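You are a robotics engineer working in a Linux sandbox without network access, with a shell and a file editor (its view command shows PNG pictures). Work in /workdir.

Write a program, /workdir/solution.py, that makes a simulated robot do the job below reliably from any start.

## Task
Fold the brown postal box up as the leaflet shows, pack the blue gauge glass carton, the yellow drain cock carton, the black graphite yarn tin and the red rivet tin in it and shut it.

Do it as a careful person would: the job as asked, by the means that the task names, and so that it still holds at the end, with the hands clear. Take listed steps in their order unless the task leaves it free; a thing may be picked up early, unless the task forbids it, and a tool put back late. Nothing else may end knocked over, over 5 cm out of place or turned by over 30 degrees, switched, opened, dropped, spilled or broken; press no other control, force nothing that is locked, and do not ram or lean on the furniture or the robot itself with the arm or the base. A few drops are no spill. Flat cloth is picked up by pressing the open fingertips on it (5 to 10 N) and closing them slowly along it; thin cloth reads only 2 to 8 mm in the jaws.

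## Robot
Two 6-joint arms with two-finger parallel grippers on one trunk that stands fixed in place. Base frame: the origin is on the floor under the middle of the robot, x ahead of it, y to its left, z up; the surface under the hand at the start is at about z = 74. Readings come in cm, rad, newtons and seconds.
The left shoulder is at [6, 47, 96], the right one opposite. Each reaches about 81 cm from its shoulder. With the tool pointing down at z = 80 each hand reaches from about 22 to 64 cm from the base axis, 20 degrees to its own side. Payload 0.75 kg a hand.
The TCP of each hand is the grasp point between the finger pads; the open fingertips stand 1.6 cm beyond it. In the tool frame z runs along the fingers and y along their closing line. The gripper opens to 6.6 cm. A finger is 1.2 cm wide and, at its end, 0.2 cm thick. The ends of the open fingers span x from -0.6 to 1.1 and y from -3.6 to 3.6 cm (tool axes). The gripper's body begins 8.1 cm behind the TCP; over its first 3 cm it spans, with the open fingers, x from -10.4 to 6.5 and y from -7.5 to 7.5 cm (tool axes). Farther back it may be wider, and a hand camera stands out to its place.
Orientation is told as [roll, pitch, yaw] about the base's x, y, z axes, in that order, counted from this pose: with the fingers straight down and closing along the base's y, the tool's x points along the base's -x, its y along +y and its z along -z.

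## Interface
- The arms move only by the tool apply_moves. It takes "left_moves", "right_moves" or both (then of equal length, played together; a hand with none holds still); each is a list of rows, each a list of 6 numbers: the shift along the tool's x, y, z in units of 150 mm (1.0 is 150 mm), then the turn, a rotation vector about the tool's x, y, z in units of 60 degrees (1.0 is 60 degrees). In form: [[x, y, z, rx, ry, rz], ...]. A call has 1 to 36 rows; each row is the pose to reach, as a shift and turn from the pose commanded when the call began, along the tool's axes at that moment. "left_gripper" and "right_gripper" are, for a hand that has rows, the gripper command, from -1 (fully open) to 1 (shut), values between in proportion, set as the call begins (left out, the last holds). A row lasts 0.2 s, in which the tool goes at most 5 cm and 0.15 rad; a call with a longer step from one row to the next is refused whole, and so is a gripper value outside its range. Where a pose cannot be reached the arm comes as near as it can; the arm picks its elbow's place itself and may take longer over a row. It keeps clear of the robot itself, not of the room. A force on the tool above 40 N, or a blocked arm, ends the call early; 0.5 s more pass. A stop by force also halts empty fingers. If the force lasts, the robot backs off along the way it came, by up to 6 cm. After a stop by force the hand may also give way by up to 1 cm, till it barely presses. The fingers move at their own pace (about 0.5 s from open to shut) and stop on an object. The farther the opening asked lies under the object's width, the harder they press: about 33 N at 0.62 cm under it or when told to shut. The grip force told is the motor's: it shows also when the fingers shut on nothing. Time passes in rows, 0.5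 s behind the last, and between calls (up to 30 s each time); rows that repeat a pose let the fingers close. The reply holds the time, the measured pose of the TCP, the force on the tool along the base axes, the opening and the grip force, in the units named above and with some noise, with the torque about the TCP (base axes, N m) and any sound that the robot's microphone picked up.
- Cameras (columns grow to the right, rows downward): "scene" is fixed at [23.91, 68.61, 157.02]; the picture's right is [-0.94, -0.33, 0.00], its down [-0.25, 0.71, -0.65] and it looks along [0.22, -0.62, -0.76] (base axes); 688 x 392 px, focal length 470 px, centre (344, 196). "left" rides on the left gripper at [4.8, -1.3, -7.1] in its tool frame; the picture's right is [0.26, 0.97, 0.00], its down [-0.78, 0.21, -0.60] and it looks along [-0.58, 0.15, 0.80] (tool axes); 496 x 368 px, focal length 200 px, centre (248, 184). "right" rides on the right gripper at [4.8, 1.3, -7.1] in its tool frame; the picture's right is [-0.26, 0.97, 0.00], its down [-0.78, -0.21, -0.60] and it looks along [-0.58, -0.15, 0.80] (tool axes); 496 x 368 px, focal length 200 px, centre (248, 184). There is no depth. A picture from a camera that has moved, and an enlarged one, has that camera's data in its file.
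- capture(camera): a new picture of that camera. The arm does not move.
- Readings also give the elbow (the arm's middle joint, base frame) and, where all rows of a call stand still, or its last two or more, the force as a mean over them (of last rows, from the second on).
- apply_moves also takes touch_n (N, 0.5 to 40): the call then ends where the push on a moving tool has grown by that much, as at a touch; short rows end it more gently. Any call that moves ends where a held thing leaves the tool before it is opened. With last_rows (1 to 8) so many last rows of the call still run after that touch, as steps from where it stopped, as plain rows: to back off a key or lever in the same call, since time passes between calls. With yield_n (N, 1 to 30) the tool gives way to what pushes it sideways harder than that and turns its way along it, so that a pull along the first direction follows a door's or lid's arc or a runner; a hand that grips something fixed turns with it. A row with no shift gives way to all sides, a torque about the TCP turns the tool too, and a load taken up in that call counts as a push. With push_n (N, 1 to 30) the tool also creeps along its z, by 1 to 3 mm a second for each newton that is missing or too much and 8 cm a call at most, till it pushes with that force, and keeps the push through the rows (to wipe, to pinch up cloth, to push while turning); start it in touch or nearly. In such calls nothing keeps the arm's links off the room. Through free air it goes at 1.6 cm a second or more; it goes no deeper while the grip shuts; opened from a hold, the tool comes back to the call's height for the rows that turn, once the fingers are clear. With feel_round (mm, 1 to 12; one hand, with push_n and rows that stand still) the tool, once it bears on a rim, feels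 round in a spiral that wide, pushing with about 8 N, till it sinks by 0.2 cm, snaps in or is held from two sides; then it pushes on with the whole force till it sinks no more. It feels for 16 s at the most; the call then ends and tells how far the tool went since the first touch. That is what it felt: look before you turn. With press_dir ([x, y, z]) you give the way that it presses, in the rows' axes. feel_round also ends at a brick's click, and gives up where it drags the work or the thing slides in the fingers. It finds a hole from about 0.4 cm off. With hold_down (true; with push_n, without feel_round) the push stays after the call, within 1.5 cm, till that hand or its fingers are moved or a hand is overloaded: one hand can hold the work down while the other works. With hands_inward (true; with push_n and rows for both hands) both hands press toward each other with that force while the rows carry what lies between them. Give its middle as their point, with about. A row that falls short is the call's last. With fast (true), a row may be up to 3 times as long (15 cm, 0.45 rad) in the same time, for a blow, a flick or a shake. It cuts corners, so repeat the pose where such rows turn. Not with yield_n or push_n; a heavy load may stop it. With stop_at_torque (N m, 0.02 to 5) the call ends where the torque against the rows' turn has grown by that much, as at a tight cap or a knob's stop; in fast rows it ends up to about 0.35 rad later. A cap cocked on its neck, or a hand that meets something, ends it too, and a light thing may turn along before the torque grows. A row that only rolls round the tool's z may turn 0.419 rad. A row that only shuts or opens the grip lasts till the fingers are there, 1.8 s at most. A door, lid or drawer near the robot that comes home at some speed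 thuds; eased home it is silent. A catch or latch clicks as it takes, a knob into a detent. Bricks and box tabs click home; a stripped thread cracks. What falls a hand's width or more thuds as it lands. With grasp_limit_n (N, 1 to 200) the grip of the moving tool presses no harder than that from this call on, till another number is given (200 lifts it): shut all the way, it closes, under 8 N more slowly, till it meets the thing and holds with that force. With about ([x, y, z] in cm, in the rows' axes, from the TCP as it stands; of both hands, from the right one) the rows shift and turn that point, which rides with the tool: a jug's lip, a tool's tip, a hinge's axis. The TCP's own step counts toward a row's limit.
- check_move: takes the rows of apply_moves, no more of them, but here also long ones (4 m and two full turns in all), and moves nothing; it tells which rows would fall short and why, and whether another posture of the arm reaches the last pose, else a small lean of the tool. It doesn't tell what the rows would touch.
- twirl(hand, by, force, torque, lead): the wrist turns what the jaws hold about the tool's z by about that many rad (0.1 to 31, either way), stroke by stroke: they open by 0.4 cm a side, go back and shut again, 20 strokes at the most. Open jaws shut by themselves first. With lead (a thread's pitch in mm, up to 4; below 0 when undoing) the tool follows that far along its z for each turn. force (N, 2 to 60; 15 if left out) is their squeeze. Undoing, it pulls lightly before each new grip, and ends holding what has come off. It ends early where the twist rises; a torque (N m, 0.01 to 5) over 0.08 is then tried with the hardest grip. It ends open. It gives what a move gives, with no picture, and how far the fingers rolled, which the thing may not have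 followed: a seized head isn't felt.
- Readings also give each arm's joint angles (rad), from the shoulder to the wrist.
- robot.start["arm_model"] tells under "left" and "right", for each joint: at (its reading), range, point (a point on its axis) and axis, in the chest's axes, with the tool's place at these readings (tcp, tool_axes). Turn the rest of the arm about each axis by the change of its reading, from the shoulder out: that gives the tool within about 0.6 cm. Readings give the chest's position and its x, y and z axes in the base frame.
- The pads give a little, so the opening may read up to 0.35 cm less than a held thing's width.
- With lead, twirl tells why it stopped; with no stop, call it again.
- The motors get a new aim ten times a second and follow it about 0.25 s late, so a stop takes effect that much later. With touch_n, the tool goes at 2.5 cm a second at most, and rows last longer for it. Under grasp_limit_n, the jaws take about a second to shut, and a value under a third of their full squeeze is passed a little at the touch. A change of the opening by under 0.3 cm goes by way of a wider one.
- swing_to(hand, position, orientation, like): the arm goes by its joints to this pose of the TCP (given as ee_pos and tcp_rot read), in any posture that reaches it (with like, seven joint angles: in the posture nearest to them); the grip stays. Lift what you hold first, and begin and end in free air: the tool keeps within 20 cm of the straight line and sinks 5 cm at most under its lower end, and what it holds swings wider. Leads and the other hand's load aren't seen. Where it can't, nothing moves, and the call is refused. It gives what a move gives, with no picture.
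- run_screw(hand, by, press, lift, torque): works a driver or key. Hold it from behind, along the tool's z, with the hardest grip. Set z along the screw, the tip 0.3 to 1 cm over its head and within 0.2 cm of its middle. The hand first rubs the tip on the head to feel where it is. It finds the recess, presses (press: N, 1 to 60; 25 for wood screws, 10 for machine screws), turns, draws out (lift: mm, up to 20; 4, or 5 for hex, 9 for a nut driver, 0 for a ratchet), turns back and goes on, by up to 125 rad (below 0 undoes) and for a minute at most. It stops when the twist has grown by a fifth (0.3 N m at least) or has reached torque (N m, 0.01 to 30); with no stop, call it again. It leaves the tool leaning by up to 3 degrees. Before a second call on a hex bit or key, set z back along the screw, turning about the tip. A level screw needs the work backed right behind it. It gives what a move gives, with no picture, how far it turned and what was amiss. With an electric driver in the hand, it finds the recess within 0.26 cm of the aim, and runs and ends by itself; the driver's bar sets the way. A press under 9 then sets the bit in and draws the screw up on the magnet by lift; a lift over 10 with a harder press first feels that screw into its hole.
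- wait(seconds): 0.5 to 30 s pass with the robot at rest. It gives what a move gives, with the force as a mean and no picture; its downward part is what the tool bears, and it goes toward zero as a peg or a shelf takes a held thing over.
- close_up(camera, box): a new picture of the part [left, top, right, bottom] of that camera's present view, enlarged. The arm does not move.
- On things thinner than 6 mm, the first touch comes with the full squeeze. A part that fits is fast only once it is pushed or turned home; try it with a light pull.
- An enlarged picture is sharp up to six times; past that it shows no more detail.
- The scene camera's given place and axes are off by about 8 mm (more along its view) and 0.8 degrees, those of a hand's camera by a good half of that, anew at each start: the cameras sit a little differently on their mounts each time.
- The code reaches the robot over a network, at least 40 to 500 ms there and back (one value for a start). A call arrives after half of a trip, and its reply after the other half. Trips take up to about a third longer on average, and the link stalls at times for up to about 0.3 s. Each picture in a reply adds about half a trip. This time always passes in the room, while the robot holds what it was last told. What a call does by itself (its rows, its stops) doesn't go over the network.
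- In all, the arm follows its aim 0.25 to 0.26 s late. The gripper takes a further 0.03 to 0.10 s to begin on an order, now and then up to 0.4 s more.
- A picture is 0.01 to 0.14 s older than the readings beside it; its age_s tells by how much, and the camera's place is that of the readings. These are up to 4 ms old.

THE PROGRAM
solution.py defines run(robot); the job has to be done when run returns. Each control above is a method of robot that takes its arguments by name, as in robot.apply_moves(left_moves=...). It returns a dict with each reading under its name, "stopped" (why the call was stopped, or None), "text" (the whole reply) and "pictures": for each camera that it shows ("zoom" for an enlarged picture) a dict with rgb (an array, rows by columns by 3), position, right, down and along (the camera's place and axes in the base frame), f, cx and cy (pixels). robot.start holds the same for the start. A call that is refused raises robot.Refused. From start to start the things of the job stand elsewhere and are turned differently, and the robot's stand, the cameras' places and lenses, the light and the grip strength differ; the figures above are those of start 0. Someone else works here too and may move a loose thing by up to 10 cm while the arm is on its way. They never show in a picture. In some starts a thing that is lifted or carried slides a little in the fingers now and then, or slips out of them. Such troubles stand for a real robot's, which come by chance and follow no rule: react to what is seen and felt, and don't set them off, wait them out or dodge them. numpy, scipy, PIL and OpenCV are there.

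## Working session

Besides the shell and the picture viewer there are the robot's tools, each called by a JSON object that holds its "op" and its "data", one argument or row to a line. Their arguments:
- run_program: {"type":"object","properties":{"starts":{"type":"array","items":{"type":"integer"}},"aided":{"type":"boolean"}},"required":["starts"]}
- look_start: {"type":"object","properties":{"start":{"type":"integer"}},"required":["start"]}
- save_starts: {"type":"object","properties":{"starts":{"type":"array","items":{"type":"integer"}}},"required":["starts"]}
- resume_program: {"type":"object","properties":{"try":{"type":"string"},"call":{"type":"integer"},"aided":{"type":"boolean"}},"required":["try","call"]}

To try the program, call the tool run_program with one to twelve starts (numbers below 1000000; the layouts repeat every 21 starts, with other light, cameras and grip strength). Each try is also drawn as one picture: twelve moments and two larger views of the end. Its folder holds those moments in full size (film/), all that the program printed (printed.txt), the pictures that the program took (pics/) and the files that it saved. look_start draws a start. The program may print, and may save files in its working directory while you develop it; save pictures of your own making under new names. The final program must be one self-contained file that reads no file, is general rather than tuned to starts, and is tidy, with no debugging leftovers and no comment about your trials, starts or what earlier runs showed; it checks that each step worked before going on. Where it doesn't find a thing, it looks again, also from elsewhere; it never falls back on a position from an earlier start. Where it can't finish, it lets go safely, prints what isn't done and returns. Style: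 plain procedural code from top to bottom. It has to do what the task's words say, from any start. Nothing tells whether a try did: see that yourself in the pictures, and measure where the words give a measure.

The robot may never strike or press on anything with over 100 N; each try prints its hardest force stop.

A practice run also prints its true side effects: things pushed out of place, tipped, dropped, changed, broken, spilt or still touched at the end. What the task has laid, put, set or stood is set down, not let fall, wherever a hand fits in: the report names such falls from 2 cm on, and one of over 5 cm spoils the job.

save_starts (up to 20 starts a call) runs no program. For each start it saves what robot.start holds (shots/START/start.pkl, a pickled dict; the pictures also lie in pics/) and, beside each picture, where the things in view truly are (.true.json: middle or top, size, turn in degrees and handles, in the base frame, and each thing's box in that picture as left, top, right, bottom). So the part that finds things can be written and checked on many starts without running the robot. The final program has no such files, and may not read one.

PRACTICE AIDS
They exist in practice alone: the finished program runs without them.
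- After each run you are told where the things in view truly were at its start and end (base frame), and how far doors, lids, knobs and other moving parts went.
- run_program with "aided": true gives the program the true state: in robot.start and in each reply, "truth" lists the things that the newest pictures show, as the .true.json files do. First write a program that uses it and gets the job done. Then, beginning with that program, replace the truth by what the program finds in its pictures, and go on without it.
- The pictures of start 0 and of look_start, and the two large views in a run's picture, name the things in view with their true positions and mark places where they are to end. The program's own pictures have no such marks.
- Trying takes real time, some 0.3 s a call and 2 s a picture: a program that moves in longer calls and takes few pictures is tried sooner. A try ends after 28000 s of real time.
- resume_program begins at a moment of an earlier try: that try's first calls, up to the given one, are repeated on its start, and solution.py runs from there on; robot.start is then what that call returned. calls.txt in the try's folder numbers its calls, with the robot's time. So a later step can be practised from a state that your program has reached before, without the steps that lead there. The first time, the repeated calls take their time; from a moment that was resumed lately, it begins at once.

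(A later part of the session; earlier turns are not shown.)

```bash
cd /workdir; wc -l dev/v3/*.py; cat dev/v3/e_pack.py
```

```text
  201 dev/v3/a_model.py
  262 dev/v3/b_arms.py
  346 dev/v3/c_vision.py
   28 dev/v3/col.py
  601 dev/v3/d_steps.py
    0 dev/v3/e.py
  266 dev/v3/e_pack.py
   25 dev/v3/evi.py
   19 dev/v3/off.py
    8 dev/v3/reloc.py
   16 dev/v3/show.py
  101 dev/v3/y_dev.py
 1873 total


# ---------------------------------------------------------------- packing

def see_item(name, view, near, distance):
    """Find an item about near, and what it stands on: the box's floor, the bench or the board."""
    score, point, yaw = match_item(name, view, near, distance)
    bench = from_above(view, view['bench'], point, ITEMS[name][0] / 2 + 1).mean()
    height = BENCH + CARD if np.all(np.abs(in_box(point)) < (7, 10)) else BENCH if bench > 0.4 else BOARD
    if height != near[2]:
        score, point, yaw = match_item(name, view, np.array([*point[:2], height]), 2)
    dev_item(name, view, score, point, yaw)  #DEV
    return (point, yaw) if score > 0.3 else None


def search_item(name, first=0):
    """Look for an item all over the work place, from the scene camera and from both hands.
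    Returns its place and turn, or None."""
    lookouts = [('scene', 36, -2), ('right', 36, -6), ('right', 36, -20), ('left', 38, 14), ('right', 44, -10),
                ('left', 36, 30)]
    for camera, x, y in lookouts[first:] + lookouts[:first]:
        middle = np.array([x, y, BOARD])
        for hand in HANDS:
            if hand != camera:
                park(hand)
        if camera == 'scene':
            views = [look_closely(middle + 24 * np.array([X, -X, Y, -Y]))]
        else:
            views = view_from(camera, middle + 6 * Y, 0, 0, -90, 32)
        for view in views:
            found = see_item(name, view, middle, 22)
            if found:
                return found
    return None


def free_spot():
    """A bare place on the board or on the bench that both hands reach."""
    views = view_from('right', np.array([33.0, 3.0, BOARD]), 0, 0, -90, 28)

    def merit(spot):
        bare = sum(from_above(view, view['card' if spot[2] == BOARD else 'bench'], spot, 4).mean() for view in views)
        return bare - sum(max(0, item_axes(hand, 'tin', spot, 0)[1] - 12) for hand in HANDS) / 50

    return max((np.array([x, y, z]) for x in range(30, 39) for y in range(-8, 3) for z in (BOARD, BENCH)), key=merit)


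def item_axes(hand, name, point, yaw):
    """The hand's axes for taking an item across its width, and how far it has to lean to reach it."""
    toward = unit((point - SHOULDER[hand]) * [1, 1, 0])
    way = level(yaw) * np.sign(level(yaw) @ toward) if 'carton' in name else toward
    lean = lean_for(hand, point + 0.3 * Z, way, reach=55.5)
    return axes(leaning(way, lean), -way), lean


def item_pose(point, R, height=0.0):
    """The pose in which the pads' ends are on the sides of an item that stands so high above point."""
    return point + (1.2 + height) * Z - R @ [0.25, 0, 0.8], R


def hover_pose(point, R, distance):
    """The pose from which the hand's camera has an item in full view."""
    return shifted(item_pose(point, R), R @ [0.22 * distance, 0, -distance])


def pick(hand, name, point, yaw):
    """Hover over an item, follow it by the hand's camera and take it. Returns where it was, or None."""
    width = ITEMS[name][1]
    R = item_axes(hand, name, point, yaw)[0]
    swing(hand, hover_pose(point, R, 15), [item_pose(point, R)])
    go(hand, state[hand], width=6.6, hold=3)
    found = see_item(name, look(hand), point, 12)
    for _ in range(3):
        if not found or item_axes(hand, name, *found)[1] > 30:
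            return None
        point, yaw = found
        R = item_axes(hand, name, point, yaw)[0]
        go(hand, [hover_pose(point, R, 13), hover_pose(point, R, 7)], step=2.5, hold=2)
        found = see_item(name, look(hand), point, 12)
        if found and np.linalg.norm(found[0] - point) < 1.5:
            break
    else:
        return None
    point = found[0]
    go(hand, item_pose(point, R, 2.8), step=1.5, hold=1, width=min(6.6, width + 2.2))
    trim(hand)
    go(hand, item_pose(point, R), step=1, hold=1)
    go(hand, state[hand], width=0, hold=6, grasp_limit_n=16)
    status(f'picked {name}', [hand])  #DEV
    if not width - 0.6 < opening(hand) < width + 0.4:
        raise Failed(f'the {name} is not in the jaws')
    return point


def put(hand, name, start, goal, way):
    """Carry the held item from start to goal, its length along way, and set it down."""
    R0 = state[hand][1]
    heading = -unit(R0[:, 0] * [1, 1, 0])
    R = turn(Z, np.degrees(np.arctan2(np.cross(heading, way)[2], heading @ way))) @ R0
    height = BENCH + 8.2 if hand == 'left' else BOARD + 4.2  # with room for the item to slide in the jaws
    go(hand, [item_pose(start, R0, height - start[2]), item_pose(goal, R, height - goal[2])], step=2.2, hold=1)
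    if opening(hand) < ITEMS[name][1] - 0.8:
        raise Failed(f'the {name} has slipped')
    trim(hand)
    go(hand, item_pose(goal, R, 1.2), step=1.5)
    move(hand, item_pose(goal, R, -0.1), step=0.5, hold=2)
    status(f'put {name}', [hand])  #DEV
    move(hand, state[hand], width=ITEMS[name][1] + 1.3, hold=4, grasp_limit_n=200)
    go(hand, shifted(state[hand], 13 * Z), step=2.5, hold=2)


def pack_item(name, found, lookout):
    """The left hand lays an item in the box; one beyond its reach the right hand first moves nearer.
    Returns whether the item was then seen in its place."""
    set_down = False
    dev_checkpoint(name)  #DEV
    for _ in range(5):
        try:
            found = found or search_item(name, lookout)
            if not found:
                print(f'The {name} is not to be seen.')
                return False
            point, yaw = found
            hand = 'left' if item_axes('left', name, point, yaw)[1] < 25 else 'right'
            park(OTHER[hand])
            if hand == 'left':
                locate('back wall')
                if set_down and point[2] < BOARD and np.all(np.abs(in_box(point) - ITEMS[name][2:]) < 1.2):
                    return True
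                goal, way = box_point(BOX, *ITEMS[name][2:], CARD), -box_axes(BOX)[1]
            else:
                goal = free_spot()
                log('  spot', goal)  #DEV
                way = unit((SHOULDER['left'] - goal) * [1, 1, 0])
            found, set_down = None, False
            start = pick(hand, name, point, yaw)
            if start is not None:
                put(hand, name, start, goal, way)
                found, set_down = see_item(name, look(hand), goal, 6), True
        except (Failed, state['robot'].Refused) as trouble:
            print(f'Trying again to pack the {name}: {trouble}')
            log('FAILED', trouble)  #DEV
            found = None
            clear_hands()
    return False


def pack():
    """Pack the items, the nearest first. One that gives trouble waits till the others are out of its way,
    and till the box has been drawn away, in case it lies against that."""
    places = {name: search_item(name) for name in ITEMS}
    waiting = sorted(ITEMS, key=lambda name: np.linalg.norm(places[name][0] - SHOULDER['left']) if places[name] else 99)
    for lookout in range(4):
        waiting = [name for name in waiting if not pack_item(name, places.pop(name, None), lookout)]
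        if not waiting:
            return
        if lookout == 0:
            locate('back wall')
            work('draw the box away', lambda: slide_box(TURNED_PLACE), lambda: stands_at(TURNED_PLACE), 'back wall')
    raise Failed(f"could not pack the {' and the '.join(waiting)}")


# ---------------------------------------------------------------- shutting the lid

def cradle(back_wall, lid, far=4.6):
    """The left hand's pose with one fingertip so far up the lid and the other behind the back wall."""
    _, U, V = box_axes(BOX)
    bent = {**BOX, 'back wall': back_wall, 'lid': lid}
    upper = on_panel(bent, 'lid', 12.47 + far, 0, -CARD / 2)
    across = upper - on_panel(bent, 'back wall', 11.07, 0, -CARD / 2)
    R = axes(leaning(-U, min(58, np.degrees(np.arctan2(across[2], -across @ U)))), V)
    return tip_pose(upper, R, np.sign(R[2, 1]) * 2.4)


def lower_lid():
    """A fingertip of the right hand stops the box from sliding, while the left pushes the back wall up
    and brings the lid down till its wings are inside the sides."""
    _, U, V = box_axes(BOX)
    stop = tip_pose(box_point(BOX, -8.0, 2, 2.5), axes(leaning(U, 48), V))
    swing('right', shifted(stop, -4 * U + 8 * Z))
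    go('right', [shifted(stop, -2 * U), stop], step=1.5, width=0, hold=1)
    start, lid = BOX['back wall'], BOX['lid']
    under = cradle(start - 12, lid, 13)
    swing('left', shifted(under, 9 * U + 20 * Z), [under, cradle(90, 40), cradle(90, 90)])
    go('left', [shifted(under, 9 * U + 3 * Z), shifted(under, 4 * U), under], step=3, width=4.6)
    BOX.update({'back wall': 55.0, 'lid': 35.0})
    path = [cradle(max(start, angle), lid, far) for angle, far in ((40, 12), (58, 10), (72, 7.7), (84, 5.7))]
    go('left', path, step=1.5)
    go('left', [cradle(92, max(lid, angle)) for angle in (15, 30, 40, 50, 60, 68)], step=0.6, angle=0.07, hold=1)
    status('lowered', HANDS)  #DEV


def tuck_in():
    """The right fingertip bends the tuck flap in behind the front wall, and the left presses the lid home."""
    U = box_axes(BOX)[1]

    def on_tuck(lid, angle, far):
        tip = on_panel({**BOX, 'back wall': 90, 'lid': lid, 'tuck flap': angle}, 'tuck flap', 26.72 + far, 2, -0.25)
        return tip_pose(tip, state['right'][1])

    first = on_tuck(67, BOX['tuck flap'], 2.0)
    go('right', [shifted(state['right'], -2.5 * U), shifted(first, -2.5 * U + 0.5 * Z)], step=1.5, hold=1)
    go('right', [on_tuck(67, angle, 2.0) for angle in steps(BOX['tuck flap'] - 10, 108, 10)], step=0.5, hold=1)
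    status('pushed', HANDS)  #DEV
    go('right', on_tuck(79, 108, 1.9), step=0.5, other=cradle(91, 87), hold=2)
    status('entered', HANDS)  #DEV
    go('right', shifted(state['right'], -3 * U + 2 * Z), other=cradle(91, 90), step=1.5, hold=1)
    go('left', cradle(91, 92), step=0.5, hold=3)
    status('home', HANDS)  #DEV
    go('left', shifted(state['left'], 3 * U + 12 * Z), step=1.5)
    go('right', shifted(state['right'], -4 * U + 8 * Z))
    park('right')
    BOX.update({'back wall': 90.0, 'lid': 90.0, 'tuck flap': 90.0})


def press_lid():
    """Press the lid's front edge down till it is level with the walls."""
    pose = tip_pose(box_point(BOX, -5.0, 0, 4.95), axes(-Z, -box_axes(BOX)[1]))
    swing('left', shifted(pose, 9 * Z))
    go('left', shifted(pose, 2.5 * Z), step=1.5, width=0, hold=1)
    trim('left')
    go('left', pose, step=0.5, hold=3)
    status('lid pressed', ['left'])  #DEV
    go('left', shifted(pose, 10 * Z))


def draw_box_back():
    """The box has been pushed out of the right hand's reach: the left hand draws it back by its front wall."""
    path = [shifted(front_grasp(box), 0.6 * Z) for box in ways_to(PACKING_PLACE)]
    take('left', front_grasp(BOX), 'front wall', path)
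    BOX.update(PACKING_PLACE)
    go('left', path + [front_grasp(BOX)], step=1.3, angle=0.07, hold=1)
    status('drawn', ['left'])  #DEV
    release('left', 3.0)
    locate('back wall')


def shut_lid():
    if not stands_at(PACKING_PLACE, 3.0, 10):
        draw_box_back()
    lower_lid()
    tuck_in()
    press_lid()


def shut():
    work('shut the lid', shut_lid, lambda: BOX['lid'] > 80 and BOX['back wall'] > 80, 'lid', 'back wall')


# ---------------------------------------------------------------- the job

def run(robot):
    begin(robot)
    to_do = {'fold the box': fold_box, 'pack the four things': pack, 'shut the box': shut}
    try:
        calibrate()
        for what, stage in list(to_do.items()):
            stage()
            del to_do[what]
        print('The box is folded, packed and shut.')
    except (Failed, robot.Refused) as trouble:
        print(f"Stopped: {trouble}. Not done: {', '.join(to_do)}.")
    try:
        clear_hands()
    except robot.Refused as trouble:
        print(f'The hands could not be parked: {trouble}')
```

```bash
cd /workdir; cat dev/v3/a_model.py dev/v3/b_arms.py
```

```text
"""Fold the postal box, pack the two cartons and the two tins in it, and shut it.

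The blank is modelled as panels on creases, and found by fitting that model's outline to the pictures.
Views of the flat blank also tell how far the arms' readings and the cameras are off. Each fold is
followed by a look, and is done again if the pictures do not show it done. Lengths are in cm and
angles in degrees, but for those of joints and rotation vectors.
"""
import cv2
import numpy as np
from scipy.spatial.transform import Rotation

HANDS = ('left', 'right')
OTHER = {'left': 'right', 'right': 'left'}
SHOULDER = {'left': np.array([6.0, 47.0, 96.0]), 'right': np.array([6.0, -47.0, 96.0])}
X, Y, Z = np.eye(3)
TOOL_DOWN = np.diag([-1.0, 1.0, -1.0])
BENCH = 74.0
BENCH_COLOUR = np.array([92.0, 112.0, 93.0])
BOARD = 75.0
BOARD_EDGE = 5.0  # the board with the things lies to the right of this y
CARD = 0.3


def mirrored(points):
    return [(u, -v) for u, v in points]


def both_halves(points):
    return points + mirrored(points)[::-1]


# The blank, flat, in cm: u runs from the front wall to the lid and v to the left.
# name: (parent, point on the crease, way from the crease to the free edge, outline)
SIDE = [(-7.4, 10.16), (-7.4, 14.95), (7.35, 14.95), (7.35, 10.16)]
FRONT_EAR = [(-7.33, 14.79), (-11.35, 14.79), (-13.3, 13.85), (-13.3, 10.47), (-7.33, 10.47)]
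BACK_EAR = [(7.33, 14.74), (10.85, 14.74), (12.85, 13.72), (12.85, 10.45), (7.33, 10.45)]
WING = [(13.1, 9.72), (13.25, 10.43), (13.75, 11.23), (14.65, 12.05), (16.0, 12.88), (17.5, 13.61),
        (24.5, 13.61), (26.0, 9.72)]
INNER_WALL = [(-13.14, 9.9), (-17.8, 9.64), (-17.8, 7.35), (-18.3, 7.1), (-18.3, 4.25), (-17.8, 4.0)]
PANELS = {
    'base': (None, (0, 0), (1, 0), both_halves([(-7.66, 10.16), (7.66, 10.16)])),
    'left side': ('base', (0, 10.16), (0, 1), SIDE),
    'right side': ('base', (0, -10.16), (0, -1), mirrored(SIDE)),
    'left front ear': ('left side', (-7.33, 12.6), (-1, 0), FRONT_EAR),
    'right front ear': ('right side', (-7.33, -12.6), (-1, 0), mirrored(FRONT_EAR)),
    'left back ear': ('left side', (7.33, 12.6), (1, 0), BACK_EAR),
    'right back ear': ('right side', (7.33, -12.6), (1, 0), mirrored(BACK_EAR)),
    'front wall': ('base', (-7.66, 0), (-1, 0), both_halves([(-7.66, 10.25), (-12.47, 10.3)])),
    'wall top': ('front wall', (-12.47, 0), (-1, 0), both_halves([(-12.47, 9.9), (-13.14, 9.9)])),
    'inner wall': ('wall top', (-13.14, 0), (-1, 0), both_halves(INNER_WALL)),
    'back wall': ('base', (7.66, 0), (1, 0), both_halves([(7.66, 10.14), (12.47, 10.12)])),
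    'lid': ('back wall', (12.47, 0), (1, 0), both_halves([(12.47, 9.72), (26.72, 9.72)])),
    'left lid wing': ('lid', (20.5, 9.72), (0, 1), WING),
    'right lid wing': ('lid', (20.5, -9.72), (0, -1), mirrored(WING)),
    'tuck flap': ('lid', (26.72, 0), (1, 0), both_halves([(26.72, 9.15), (30.63, 7.97)])),
}

# The back wall, lid and tuck flap: shut, or sprung back from part of the way there.
LID_STANDS = (90, 90, 90), (46, 37, 62), (42, 15, 62), (32, 0, 62)

# name: (length, width, and the place u, v in the box). All are 2 cm tall; the tins are round.
ITEMS = {
    'yellow drain cock carton': (5.8, 3.8, 0.2, 5.9),
    'blue gauge glass carton': (7.4, 3.2, 0.2, -6.0),
    'red rivet tin': (4.2, 4.2, 3.2, -0.2),
    'black graphite yarn tin': (4.8, 4.8, -2.5, -0.2),
}

# How far off the readings may be: a camera's shift (cm) and turn (rad), an arm's shift and joint offsets.
HAND_SPREAD = np.array([0.4, 0.4, 0.6] + [0.008] * 3 + [0.6] * 3 + [0.008, 0.012, 0.001, 0.012, 0.05, 0.05, 0.05])
ERROR_SPREAD = {'left': HAND_SPREAD, 'right': HAND_SPREAD, 'scene': np.array([0.8, 0.8, 1.3] + [0.014] * 3)}

# How far a joint trails its command (rad), and per cm of lever: the friction under load, and the sag.
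FRICTION = np.array([2, 0, 0, 0, 3, 3, 3]) * 1e-3
LOAD_FRICTION = np.array([0, 0.25, 0, 0.25, 0, 0, 0]) * 1e-3
SAG = np.array([0, 0.34, 0, 0.25, 0, 0, 0]) * 1e-3

# Each hand's goal pose (under its name) and command, the last readings, and the sounds heard.
state = {'aim': {}, 'trim': {hand: np.zeros(3) for hand in HANDS}, 'pressing': {}, 'heard': ''}

# What is known of the box: x, y and yaw of its floor, its tilt forward, and each flap's angle.
# Until it has been seen, x and y are the middle of the part of the bench that is searched.
BOX = {'x': 40.0, 'y': 22.0, 'yaw': 0.0, 'tilt': 0.0, **{name: 0.0 for name in list(PANELS)[1:]}}


class Failed(Exception):
    """A step that could not be done."""


# ---------------------------------------------------------------- geometry

def unit(v):
    v = np.asarray(v, float)
    return v / np.linalg.norm(v)


def rotation(vector):
    return cv2.Rodrigues(np.asarray(vector, float))[0]


def turn(axis, degrees):
    return rotation(unit(axis) * np.radians(degrees))


def rotation_vector(R):
    return Rotation.from_matrix(R).as_rotvec()


def sin(degrees):
    return np.sin(np.radians(degrees))


def cos(degrees):
    return np.cos(np.radians(degrees))


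def level(azimuth):
    return np.array([cos(azimuth), sin(azimuth), 0.0])


def leaning(way, lean):
    """The direction that leans so far from straight down toward way."""
    return sin(lean) * way - cos(lean) * Z


def axes(z, x):
    """Tool axes with the fingers along z and the hand camera on the side of x."""
    z = unit(z)
    x = unit(x - z * (x @ z))
    return np.column_stack([x, np.cross(z, x), z])


def tip_pose(tip, R, y=0.0):
    """The TCP pose that puts a fingertip (y cm off the middle) at tip."""
    return np.asarray(tip, float) - R @ np.array([0.25, y, 1.6]), R


def swung(pose, point, axis, degrees):
    Q = turn(axis, degrees)
    return point + Q @ (pose[0] - point), Q @ pose[1]


def shifted(pose, shift):
    return pose[0] + shift, pose[1]


def steps(start, end, size):
    """Values at even steps of at most this size, after the start and up to the end."""
    return np.linspace(start, end, int(np.ceil(abs(end - start) / size)) + 1)[1:]


def box_axes(box):
    """Middle of the box's floor on the bench, and the ways to its back and to its left."""
    return (np.array([box['x'], box['y'], BENCH]), np.array([cos(box['yaw']), sin(box['yaw']), 0]),
            np.array([-sin(box['yaw']), cos(box['yaw']), 0]))


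def box_point(box, u, v, w=0.0):
    origin, U, V = box_axes(box)
    return origin + u * U + v * V + w * Z


def in_box(point):
    """A point's u and v in the box."""
    origin, U, V = box_axes(BOX)
    return np.array([(point - origin) @ U, (point - origin) @ V])


def moved(box, shift, yaw=0.0):
    return {**box, 'x': box['x'] + shift[0], 'y': box['y'] + shift[1], 'yaw': box['yaw'] + yaw}


def panel_frames(box):
    """For each panel (R, t): the point (u, v, 0) of the flat blank lies at R (u, v, 0) + t."""
    frames = {}
    for name, (parent, point, way, _) in PANELS.items():
        if parent is None:
            Q, foot = turn(box_axes(box)[2], -box['tilt']), box_point(box, -7.8, 0)
            frames[name] = Q @ turn(Z, box['yaw']), foot + Q @ (box_point(box, 0, 0, CARD / 2) - foot)
        else:
            R, t = frames[parent]
            point = np.array([*point, 0.0])
            Q = rotation(np.radians(box[name]) * np.array([way[1], -way[0], 0]))
            frames[name] = R @ Q, t + R @ (point - Q @ point)
    return frames


def on_panel(box, name, u, v, w=0.0):
    """Where a point of the flat blank lies when the box is folded like this."""
    R, t = panel_frames(box)[name]
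    return R @ [u, v, w] + t


def crease(box, name):
    """A flap's crease: its middle, the way to the free edge when unfolded, the parent's inner normal
    and the axis about which the flap folds."""
    parent, point, way, _ = PANELS[name]
    R, t = panel_frames(box)[parent]
    out, normal = R @ np.array([*way, 0.0]), R[:, 2]
    return R @ np.array([*point, 0.0]) + t, out, normal, np.cross(out, normal)



# ---------------------------------------------------------------- the arms
# Poses are (position, axes) as they truly are. The readings are off by the errors in state['errors'],
# which calibrate() measures: for each camera its shift and turn, and for a hand also its arm's shift
# and the offsets of its joints.

def chain(hand, angles):
    """The TCP's pose at these joint angles, and each joint's place and axis."""
    model = state['arms'][hand]
    R, t, points, ways = np.eye(3), state['chest'], [], []
    for point, axis, zero, angle in zip(model['point'], model['axis'], model['at'], angles):
        points.append(R @ point + t)
        ways.append(R @ axis)
        Q = rotation(axis * (angle - zero))
        R, t = R @ Q, t + R @ (point - Q @ point)
    return R @ model['tcp'] + t, R @ model['tool_axes'].T, np.array(points), np.array(ways)


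def arm_error(hand, angles, errors):
    """(Q, t): what is read at p lies truly at Q p + t."""
    p0, R0 = chain(hand, angles)[:2]
    p1, R1 = chain(hand, angles + errors[9:])[:2]
    Q = R1 @ R0.T
    return Q, p1 + errors[6:9] - Q @ p0


def joints_for(hand, pose, angles):
    """The joint readings that come nearest to a pose, starting from angles, and whether they reach it."""
    errors, (low, high) = state['errors'][hand], state['arms'][hand]['range'].T
    for _ in range(50):
        p, R, points, ways = chain(hand, angles + errors[9:])
        miss = np.r_[(pose[0] - p - errors[6:9]) / 20, rotation_vector(pose[1] @ R.T)]
        if np.linalg.norm(miss) < 2e-3:
            return angles, True
        J = np.hstack([np.cross(ways, p - points) / 20, ways]).T
        change = J.T @ np.linalg.solve(J @ J.T + 1e-3 * np.eye(6), miss)
        angles = np.clip(angles + change * min(1, 0.3 / np.abs(change).max()), low * 0.98, high * 0.98)
    return angles, False


def between(start, end, count):
    """So many poses at even steps, the last of them the end."""
    w = rotation_vector(start[1].T @ end[1])
    return [(start[0] + (end[0] - start[0]) * share, start[1] @ rotation(w * share))
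            for share in np.arange(1, count + 1) / count]


def along(poses, step, angle):
    """The poses, with as many between them as keep each step and turn this small."""
    path = poses[:1]
    for start, end in zip(poses, poses[1:]):
        size = max(np.linalg.norm(end[0] - start[0]) / step,
                   np.linalg.norm(rotation_vector(start[1].T @ end[1])) / angle)
        path += between(start, end, max(1, int(np.ceil(size - 1e-6))))
    return path


def posture_for(hand, poses):
    """The joint readings at the first pose from which the arm follows the rest best, and whether it can."""
    way = poses[0][0] - SHOULDER[hand]
    waist = np.arctan2(way[1], way[0]) * state['arms'][hand]['axis'][0, 2]
    choices = []
    for forearm, roll in ((0, 0), (0, -2), (0, 2), (1.5, -2), (1.5, 1), (-1.5, 2), (-1.5, -1)):
        first = angles = joints_for(hand, poses[0], np.array([waist, 0.4, 0, 1.7, forearm, 1.0, roll]))[0]
        misses = 0
        for pose in along(poses, 6, 0.4):
            angles, reached = joints_for(hand, pose, angles)
            misses += not reached
        choices.append((misses, abs(first[4]), list(first)))
        if misses == 0 and abs(first[4]) < 1.6:
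            break
    misses, _, first = min(choices)
    return np.array(first), misses == 0


def as_read(hand, pose, angles):
    """What the readings show when the hand is truly in this pose."""
    Q, t = arm_error(hand, angles, state['errors'][hand])
    return Q.T @ (pose[0] - t), Q.T @ pose[1]


def joints(hand):
    return np.array(state['reading'][hand + '_joint angles'])


def measured(hand):
    """The hand's true pose, from its readings."""
    reading = state['reading']
    Q, t = arm_error(hand, joints(hand), state['errors'][hand])
    R = Rotation.from_euler('xyz', reading[hand + '_tcp_rot']).as_matrix() @ TOOL_DOWN
    return Q @ reading[hand + '_ee_pos'] + t, Q @ R


def fingertip(hand, y=0.0):
    p, R = measured(hand)
    return p + R @ [0.25, y, 1.6]


def opening(hand):
    return state['reading'][hand + '_gripper_width']


def note(reply):
    """Keep a reply's readings and sounds. Returns why its call was cut short, or None."""
    state['reading'] = reply
    state['heard'] += ' '.join(line for line in reply['text'].splitlines() if line.startswith('heard'))
    dev_note(reply)  #DEV
    return reply['stopped'] or ('out of reach' if 'out of reach' in reply['text'] else None)


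def command_for(hand, pose, angles, drift):
    """The command that brings the soft joints to this pose: it leads each joint by its friction, the way it
    has been moving (drift, -1 to 1), and lifts shoulder and elbow by their sag."""
    p0, R0, points, ways = chain(hand, angles)
    lever = np.cross(ways, p0 - points)[:, 2]
    p1, R1 = chain(hand, angles + (FRICTION + LOAD_FRICTION * np.abs(lever)) * drift + SAG * lever)[:2]
    p, R = as_read(hand, pose, angles)
    return p + p1 - p0 + state['trim'][hand], R1 @ R0.T @ R


def take_up(hand):
    """After a stop the hand is commanded to where it stands."""
    pose = measured(hand)
    state['aim'][hand] = {'command': as_read(hand, pose, joints(hand)), 'drift': np.zeros(7)}
    state[hand] = pose


def aims_along(hand, path):
    """The command for each pose of a path."""
    aims, drift, angles = [], state['aim'][hand]['drift'], joints_for(hand, state[hand], joints(hand))[0]
    for pose in path:
        last, angles = angles, joints_for(hand, pose, angles)[0]
        drift = np.clip(drift + np.clip((angles - last) * 100, -1, 1), -1, 1)
        aims.append({'pose': pose, 'command': command_for(hand, pose, angles, drift), 'drift': drift})
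        dev_row(hand, pose, angles, joints_for(hand, pose, angles)[1])  #DEV
    return aims


def play(paths, **options):
    """Take each hand through its poses, one a row. Returns why the arms were stopped, or None."""
    aims = {hand: aims_along(hand, path) for hand, path in paths.items()}
    for first in range(0, max(map(len, paths.values())), 36):
        for hand in paths:
            (p0, R0), part = state['aim'][hand]['command'], aims[hand][first:first + 36]
            options[hand + '_moves'] = [np.r_[R0.T @ (p - p0) / 15, rotation_vector(R0.T @ R) * 3 / np.pi].tolist()
                                        for p, R in (aim['command'] for aim in part)]
            state[hand], state['aim'][hand] = part[-1]['pose'], part[-1]
        stopped = note(state['robot'].apply_moves(**options))
        goals = {hand: state[hand] for hand in paths}  #DEV
        if stopped:
            for hand in paths:
                take_up(hand)
                dev_moved(hand, goals[hand], options)  #DEV
            return stopped
        for hand in paths: dev_moved(hand, goals[hand], options)  #DEV
    return None


def move(hand, poses, step=3.5, width=None, hold=0, angle=0.115, other=None, **options):
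    """Take a hand through the poses in straight lines, and the other hand to its pose if one is given."""
    paths = {hand: along([state[hand]] + ([poses] if isinstance(poses, tuple) else poses), step, angle)[1:]}
    if other is not None:
        count = max(len(paths[hand]), len(along([state[OTHER[hand]], other], step, angle)) - 1)
        paths = {hand: between(state[hand], poses, count), OTHER[hand]: between(state[OTHER[hand]], other, count)}
    if width is not None:
        options[hand + '_gripper'] = float(np.clip(1 - width / 3.3, -1, 1))
    return play({hand: path + path[-1:] * hold for hand, path in paths.items()}, **options)


def swing(hand, pose, then=()):
    """Go by the joints to a pose in free air, in a posture that suits the poses to come."""
    angles = posture_for(hand, [pose, *then])[0]
    if not posture_for(hand, [pose, *then])[1]: log('  !! no posture', hand, pose[0])  #DEV
    drift, state['trim'][hand] = np.clip((angles - joints(hand)) * 50, -1, 1), np.zeros(3)
    p, R = command_for(hand, pose, angles, drift)
    orientation = Rotation.from_matrix(R @ TOOL_DOWN).as_euler('xyz')
    note(state['robot'].swing_to(hand=hand, position=p.tolist(), orientation=orientation.tolist(),
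                                 like=angles.tolist()))
    state[hand], state['aim'][hand], state['pressing'][hand] = pose, {'command': (p, R), 'drift': drift}, False
    dev_moved(hand, pose, {})  #DEV


def push(hand, way, force, rows, path=None, **options):
    """Creep along way till the hand pushes with that force, and keep that up along the path."""
    way, state['pressing'][hand] = as_read(hand, state[hand], joints(hand))[1].T @ way, True
    return move(hand, path or state[hand], hold=rows, push_n=force, press_dir=way.tolist(), **options)


def bear_down(hand, force, rows, **options):
    """Press straight down. The command creeps the way that the arm gives, or the hand would slide outward."""
    p, _, points, ways = chain(hand, joints(hand))
    motions = np.cross(ways, p - points)
    return push(hand, -unit((SAG * motions[:, 2]) @ motions), force, rows, **options)


def trim(hand):
    """The hand stands in free air: from now on aim off by as much as it misses its place."""
    state['trim'][hand] = np.clip(state['trim'][hand] + state[hand][0] - measured(hand)[0], -2.5, 2.5)


def lean_for(hand, tip, way, least=0.0, reach=56.5):
    """The least lean of the fingers toward way, in degrees, with which the wrist is within reach."""
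    for lean in np.arange(least, 66, 1.0):
        wrist = tip - 21.6 * (sin(lean) * way - cos(lean) * Z)
        if np.linalg.norm(wrist - SHOULDER[hand]) < reach:
            break
    return lean


def go(hand, poses, **options):
    """A move that has to run through."""
    stopped = move(hand, poses, **options)
    if stopped:
        raise Failed(f'the {hand} hand was stopped: {stopped}')


def shove(hand, pose, **options):
    """Go to a pose with card between the jaws that is not meant to stay there."""
    for _ in range(3):
        if 'left the tool' not in (move(hand, pose, **options) or ''):
            break


def let_go(hand, rise):
    """Lift a pressing hand off; its command has crept some way under the surface."""
    move(hand, shifted(state[hand], rise * Z), step=2.5)
    swing(hand, measured(hand))


def release(hand, width, back=7.0):
    """Open the jaws and draw back along the fingers."""
    if state['pressing'].get(hand):
        swing(hand, measured(hand))
    move(hand, state[hand], width=width, hold=2)
    move(hand, shifted(state[hand], -back * state[hand][1][:, 2]), step=2)


def park(hand):
    """Take a hand out of the way of the work and of the scene camera."""
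    x, y, _ = state['scene place']
    right = [20.0, -24.0, 108.0] if x > 12 and y < 0 else [32.0, -30.0, 98.0]
    pose = np.array([22.0, 30.0, 108.0] if hand == 'left' else right), TOOL_DOWN
    if np.linalg.norm(state[hand][0] - pose[0]) > 0.1:
        swing(hand, pose)


def clear_hands():
    """Set down a held item, let go of the card, draw back along the fingers and park."""
    for hand in HANDS:
        if opening(hand) > 2.5 and state['reading'][hand + '_grip_force'] > 8:
            low = shifted(state[hand], (BENCH + 2 - state[hand][0][2]) * Z)
            for _ in range(3):  # the joints' friction may pass for a touch
                move(hand, low, step=0.5, touch_n=10)
                status(f'lowered {measured(hand)[0][2]:.1f}', [hand])  #DEV
            move(hand, state[hand], width=6.6, hold=4, grasp_limit_n=200)
        if state['pressing'].get(hand) and opening(hand) < 0.1:
            let_go(hand, 14)
        elif measured(hand)[0][2] < BENCH + 22:
            release(hand, max(opening(hand), 3.0), 8)
            move(hand, shifted(state[hand], 8 * Z))
        park(hand)
```

```bash
cd /workdir; sed -n 1,330p dev/v3/d_steps.py
```

```text
# ---------------------------------------------------------------- finding the box

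def begin(robot):
    start = robot.start
    state['scene place'] = start['pictures']['scene']['position']
    state.update(robot=robot, chest=np.array(start['chest position'], float),
                 arms={hand: {key: np.array(value, float) for key, value in start['arm_model'][hand].items()}
                       for hand in HANDS},
                 errors={camera: np.zeros(len(spread)) for camera, spread in ERROR_SPREAD.items()},
                 gains={camera: np.ones(3) for camera in ERROR_SPREAD})
    note(start)
    for hand in HANDS:
        take_up(hand)
    for camera in ERROR_SPREAD:
        state['gains'][camera] = colour_gains(view_of(camera, start['pictures'][camera]))


def view_from(hand, target, azimuth, lean, camera, distance):
    """Look at the target with the fingers leaning toward azimuth, or as near to that as the arm reaches."""
    toward = unit((target - SHOULDER[hand]) * [1, 1, 0])
    for share in np.arange(0, 1.01, 0.1):
        R = axes((1 - share) * leaning(level(azimuth), lean) + share * leaning(toward, 50), level(camera))
        pose = target - R @ (distance * unit([-0.35, 0, 1]) + [4.8, 0, -7.1]), R
        if posture_for(hand, [shifted(pose, 2 * toward)])[1] and pose[0][2] > BENCH + 12:
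            swing(hand, pose)
            note(state['robot'].wait(seconds=0.5))
            return [look(hand)]
    return []


def calibrate():
    """Find the flat blank and look at it from many sides, to learn how far arms and cameras are off."""
    for lookout in ('scene', 'scene', 'left', 'scene'):
        park('left')
        park('right')
        state['scene'] = first = look('scene')
        overview = [first] if lookout == 'scene' else view_from(lookout, box_point(BOX, 0, 0), 0, 0, 180, 45) or [first]
        box = refine(search_place(BOX, overview, 18, 60), overview)[0]
        views = [first]
        for way in ((-90, 48, 180, 32), (0, 35, 180, 32), (0, 35, 90, 32), (-90, 15, 90, 32),
                    (90, 30, 180, 30), (180, 15, 180, 34), (-90, 30, -110, 32), (0, 0, 180, 38)):
            views += view_from('left', box_point(box, 4, 0), *way)
        park('left')
        for way in ((90, 50, -90, 36), (90, 45, 180, 34), (60, 20, 180, 36), (90, 25, -20, 36),
                    (120, 25, -90, 36), (20, 40, -130, 34)):
            views += view_from('right', box_point(box, 2, -6), *way)
        park('right')
        views.append(look('scene'))
        if agreement(box, views[-1:])[0] > 0.8 * agreement(box, [first])[0]:
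            box, counts = fit_errors(box, views)
            log('calibrated', angles(box), counts)  #DEV
            good = [view['camera'] for view, count in zip(views, counts) if count > 20]
            if min(good.count(hand) for hand in HANDS) >= 4:
                BOX.update(box)
                return
    raise Failed('the blank was not found')


def box_surroundings():
    return np.vstack([edges_of(BOX, Z)[0] + 5 * way for way in (X, -X, Y, -Y)])


def locate(*flaps):
    """Look where the box is and how these flaps stand; if it is not where it should be, search wider."""
    camera = BOX['yaw'] + (90 if BOX['yaw'] > 45 else -90)
    views = view_from('left', box_point(BOX, 3, 0) + 4 * level(camera), 0, 0, camera, 42)
    views.append(look_closely(box_surroundings()))
    for distance, degrees in ((3.75, 10), (15, 50)):
        box = fit_box(views, flaps, distance, degrees)
        good, bad = agreement(box, views)
        dev_located(box, views, flaps, f'{good:.0f}/{bad:.0f}')  #DEV
        if good > 40 and bad < 0.4 * good:
            BOX.update(box)
            return
        park('left')
        views.append(look('scene'))
        if opening('right') > 1.5 or state['right'][0][2] > BENCH + 15:
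            views += view_from('right', box_point(BOX, 0, 0), 90, 40, -90, 45)
            park('right')
    raise Failed('the box was not found')


def work(what, step, done, *flaps):
    """Do a step, and do it again till it runs through and the pictures show it done."""
    for _ in range(4):
        dev_checkpoint(what)  #DEV
        try:
            step()
            locate(*flaps)
            if done():
                return
        except (Failed, state['robot'].Refused) as trouble:
            print(f'Trying again to {what}: {trouble}')
            log('FAILED', trouble)  #DEV
            clear_hands()
            BOX['tilt'] = 0.0
            locate(*flaps)
    raise Failed(f'could not {what}')


def stands_at(place, distance=2.0, degrees=7):
    away = np.hypot(BOX['x'] - place['x'], BOX['y'] - place['y'])
    return away < distance and abs(BOX['yaw'] - place['yaw']) < degrees


# ---------------------------------------------------------------- sides and ears

FLAT_PLACE = {'x': 37.0, 'y': 31.0, 'yaw': 0.0}


def hold_pose(u):
    """The right hand's pose with its fingertips on the flat right side, and how far it has to lean."""
    tip = box_point(BOX, u, -12.8, CARD)
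    way = unit((tip - SHOULDER['right']) * [1, 1, 0])
    lean = lean_for('right', tip, way, least=30)
    return tip_pose(tip, axes(leaning(way, lean), -way)), lean


def hold_down(u):
    """The right hand presses the right side onto the bench, and goes on pressing."""
    pose = hold_pose(u)[0]
    park('left')
    swing('right', shifted(pose, 10 * Z))
    go('right', shifted(pose, 2 * Z), step=2, width=0, hold=1)
    go('right', shifted(state['right'], pose[0] - measured('right')[0]), step=1.0, hold=1)
    bear_down('right', 20, 7, hold_down=True)
    status('hold', ['right'])  #DEV
    locate('left side')
    if np.abs(in_box(fingertip('right')) - (u, -12.8)).max() > 2.2:
        raise Failed('the right hand has missed the right side')


def edge_pose(u, v, w, skew):
    """The left hand's pose, open and lying low, with its lower fingertip at this place by the left side."""
    _, U, V = box_axes(moved(BOX, (0, 0), skew))
    return tip_pose(box_point(BOX, u, v, w), axes(leaning(-V, 61), -U), 3.3)


def prising_place():
    """Where along the sides both arms have room to work, and how far askew the left hand has to come."""
    def awkwardness(choice):
        u, skew = choice
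        p, R = edge_pose(u, 16.5, 0, skew)
        cramped = max(0, 25 - np.linalg.norm(p - 20 * R[:, 2] - SHOULDER['left'])) + max(0, 28 - p[0])
        bent_back = max(0, -12 - BOX['yaw'] - skew) / 4
        return cramped + bent_back + max(0, hold_pose(u)[1] - 35) / 4 + abs(skew) / 10 + abs(u) / 20

    return min(((u, skew) for u in range(-5, 6) for skew in range(-30, 31, 5)), key=awkwardness)


def slide_to_edge(u, skew):
    """A fingertip of the left hand feels for the bench and glides just over it up to the blank's left edge.
    Pressed on the bench it would stick."""
    V, start = box_axes(BOX)[2], edge_pose(u, 17.0, 0.3, skew)
    swing('left', shifted(start, 8 * Z))
    go('left', shifted(start, 0.5 * Z), step=1.5, hold=1, width=6.6)
    for _ in range(3):
        move('left', shifted(start, -0.9 * Z), step=0.1, touch_n=3)
        height = fingertip('left', 3.3)[2]
        log(f"  touch {height - BENCH:.2f}")  #DEV
        if height < BENCH + 0.5:
            break
    s = ''  #DEV
    for v in steps(in_box(fingertip('left', 3.3))[1], 14.4, 0.4):
        tip, aim = fingertip('left', 3.3), state['left'][0] + state['left'][1] @ [0.25, 3.3, 1.6]
        sticking = in_box(tip)[1] > max(15.4, in_box(aim)[1] + 0.5)
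        rise = 0.15 if sticking else np.clip(height + 0.02 - tip[2], -0.25, 0.1)
        s += f' {in_box(tip)[1]:.2f}/{tip[2] - height:.2f}{"!" * int(sticking)}'  #DEV
        move('left', shifted(state['left'], rise * Z + (v - in_box(aim)[1]) * V), step=0.25)
    log('  glide' + s)  #DEV


def prise_up(u, skew):
    """With the right side held down, a fingertip pushes against the blank's left edge, lifts it by friction
    and buckles the left side, so that its edge stays off the bench."""
    _, U, V = box_axes(BOX)
    slide_to_edge(u, skew)
    push('left', -V, 7, 3)
    edge = fingertip('left', 3.3)
    status(f"poke v={in_box(edge)[1]:.2f} z={edge[2] - BENCH:.2f}", ['left'])  #DEV
    hinge, shift, aim = edge - 25.1 * V, measured('left')[0] - state['left'][0], state['aim']['left']
    touching = state['left'] = shifted(state['left'], shift)
    aim['command'] = shifted(aim['command'], shift)

    def lifted(angle, inward):
        tip = hinge + (25.1 - inward) * (cos(angle) * V + sin(angle) * Z)
        return shifted(swung(touching, edge, U, -min(angle, 10)), tip - edge)

    move('left', [lifted(angle, max(angle / 20, 0.31 * angle - 2.35)) for angle in range(1, 19)], hold=1)
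    for inward in (4.0, 4.8, 5.6, 6.4):
        if np.linalg.norm(fingertip('left', 3.3) - hinge) > 24.0:
            move('left', lifted(18, inward), step=0.3, hold=1)
            status('more', ['left'])  #DEV
    status(f"lifted {np.linalg.norm(fingertip('left', 3.3) - hinge):.1f}", ['left'])  #DEV
    move('left', [lifted(14, 0.5), lifted(9, -1.5), lifted(8, -3), lifted(14, -8)], step=2)


def pinch_pose(box, name, angle, lift, camera, depth=2.8):
    """The hand's pose with a flap between the jaws at this angle, the fingertips depth cm from its crease
    and the crease lift cm above its place."""
    point, out, normal, axis = crease(box, name)
    way = cos(angle) * out + sin(angle) * normal
    return tip_pose(point + lift * Z + depth * way, axes(-way, axis * np.sign(axis @ camera)))


def holds_card(hand):
    return 0.1 < opening(hand) < 1.3


def take(hand, grasp, what, then=(), width=3.2):
    """Come along the fingers to the grasp and pinch the card there."""
    near, far = (shifted(grasp, -distance * grasp[1][:, 2]) for distance in (4, 9))
    if not posture_for(hand, [far])[1]:
        far = shifted(near, 5 * Z + 2 * unit(SHOULDER[hand] - near[0]))
    swing(hand, far, [grasp, *then])
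    go(hand, [near, grasp], step=1.3, width=width, hold=1)
    go(hand, grasp, width=0, hold=3)
    if not holds_card(hand):
        status('not taken', [hand])  #DEV
        raise Failed(f'the {what} is not in the jaws')


def raised(box, tilt, angle, lift, u=0.0, skew=0.0):
    """The left hand's pose at the left side when the floor is tilted about its right crease."""
    _, U, V = box_axes(box)
    p, R = pinch_pose(moved(box, 20.3 * (cos(tilt) - 1) * V + u * U), 'left side', angle, 20.3 * sin(tilt) + lift, -U)
    return swung((p, R), p + R[:, 2], R[:, 1], -skew)


def ways_to(place):
    """The box at even steps on its way to this place."""
    count = int(abs(place['yaw'] - BOX['yaw']) / 15) + 2
    stations = np.linspace([BOX[key] for key in place], list(place.values()), count)
    return [with_values(BOX, place, values) for values in stations]


def lift_left_side():
    """Prise the left side up, slip a finger under it, and draw the blank by it to where there is room."""
    u, skew = prising_place()
    log('  prising', u, skew)  #DEV
    if BOX['left side'] < 30:
        hold_down(u)
        for _ in range(3):
            if BOX['left side'] < 6:
                prise_up(u, skew)
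                locate('left side')
        if BOX['left side'] < 6:
            raise Failed('the left side has not come up')
        slide_to_edge(u, skew)
        V = box_axes(BOX)[2]
        path = [shifted(state['left'], up * Z - inward * V) for inward, up in ((0.8, 0.1), (1.8, 1.3), (2.5, 2.1))]
        go('left', path, step=0.6, hold=1)
        go('left', raised(BOX, 11, 29, 0.3, u, skew), step=0.5, hold=3, width=0)
        status('pinched', ['left'])  #DEV
        if not holds_card('left'):
            raise Failed('the left side is not in the jaws')
        let_go('right', 12)
        park('right')
    else:
        take('left', raised(BOX, 0, BOX['left side'], 0.3, u, skew), 'left side', width=4.0)
    boxes = ways_to(FLAT_PLACE)
    skews = np.linspace(skew, min(skew, 0), len(boxes))
    path = [raised(box, 0, 85, 0.4, u, skew) for box, skew in zip(boxes, skews)]
    BOX.update(FLAT_PLACE, **{'left side': 50.0})
    go('left', path + [raised(BOX, 0, 100, 0.3, u, skews[-1])], step=1.5, angle=0.09, hold=1)
    status('carried', ['left'])  #DEV
    go('left', raised(BOX, 0, 62, 0.3, u, skews[-1]), hold=1)
    release('left', 4.5)


def crease_right_side():
    """While the right hand holds the right side flat, the left one raises the blank by the other side."""
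    hold_down(-5)
    bear_down('right', 12, 3, hold_down=True)
    start = BOX['left side']
    take('left', raised(BOX, 0, start, 0.3), 'left side', width=4.0)
    BOX['right side'] = 26.0
    path = [raised(BOX, tilt, max(start, tilt + 10), -0.2) for tilt in (12, 25, 35, 45, 55, 65, 72)]
    go('left', path, step=2, hold=1)
    status('raised', HANDS)  #DEV
    go('left', [raised(BOX, tilt, 80, 0) for tilt in (55, 40, 25)], step=2.5)
    let_go('right', 16)
    park('right')
    go('left', raised(BOX, 0, 80, 0.8), step=1)


def fold_side(name):
    """Pinch a side, fold it over as far as the gripper's body allows, and let it spring back."""
    def pinch(angle):
        return shifted(pinch_pose(BOX, name, angle, 0.2, -X), -4 * box_axes(BOX)[1] * (name == 'right side'))

    if BOX['right side'] < 14:
        crease_right_side()
        name, start = 'left side', 80
    else:
        start = max(40, BOX[name])
        take('left', pinch(start), name, [pinch(90), pinch(147)], 4.0)
    BOX[name] = 75.0
    go('left', [pinch(angle) for angle in steps(start, 147, 7)], hold=3)
    status(name, ['left'])  #DEV
    go('left', [pinch(angle) for angle in steps(147, 98, 7)], hold=1)
    release('left', 4.5, 8)


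def ear_pose(name, angle, side=None):
    """The hand's pose with an ear between the jaws, the fingers coming down along its crease."""
    point, flat, normal, axis = crease({**BOX, PANELS[name][0]: side} if side else BOX, name)
    up, way = axis * np.sign(axis[2]), cos(angle) * flat + sin(angle) * normal
    return tip_pose(point + 3.6 * way + 0.9 * up, axes(-up, way))


def fold_ear(name, strokes):
    """Roll an ear about its crease. That leans outward meanwhile, so the bench keeps the box from turning along."""
    path = [ear_pose(name, angle, 72) for angle in steps(BOX[name], 160, 6.5)]
    take('left', ear_pose(name, BOX[name]), name, path)
    BOX[name] = 80.0 + 4 * strokes
    go('left', path, hold=5)
    for _ in range(strokes - 1):
        go('left', [ear_pose(name, angle, 72) for angle in np.r_[steps(160, 95, 6.5), steps(95, 160, 6.5)]], hold=5)
    status(name, ['left'])  #DEV
    go('left', [ear_pose(name, 135, 74), ear_pose(name, 112, 82)], hold=1)
    release('left', 4.5)


# ---------------------------------------------------------------- the front wall

TURNED_PLACE = {'x': 40.0, 'y': 27.0, 'yaw': 90.0}
```

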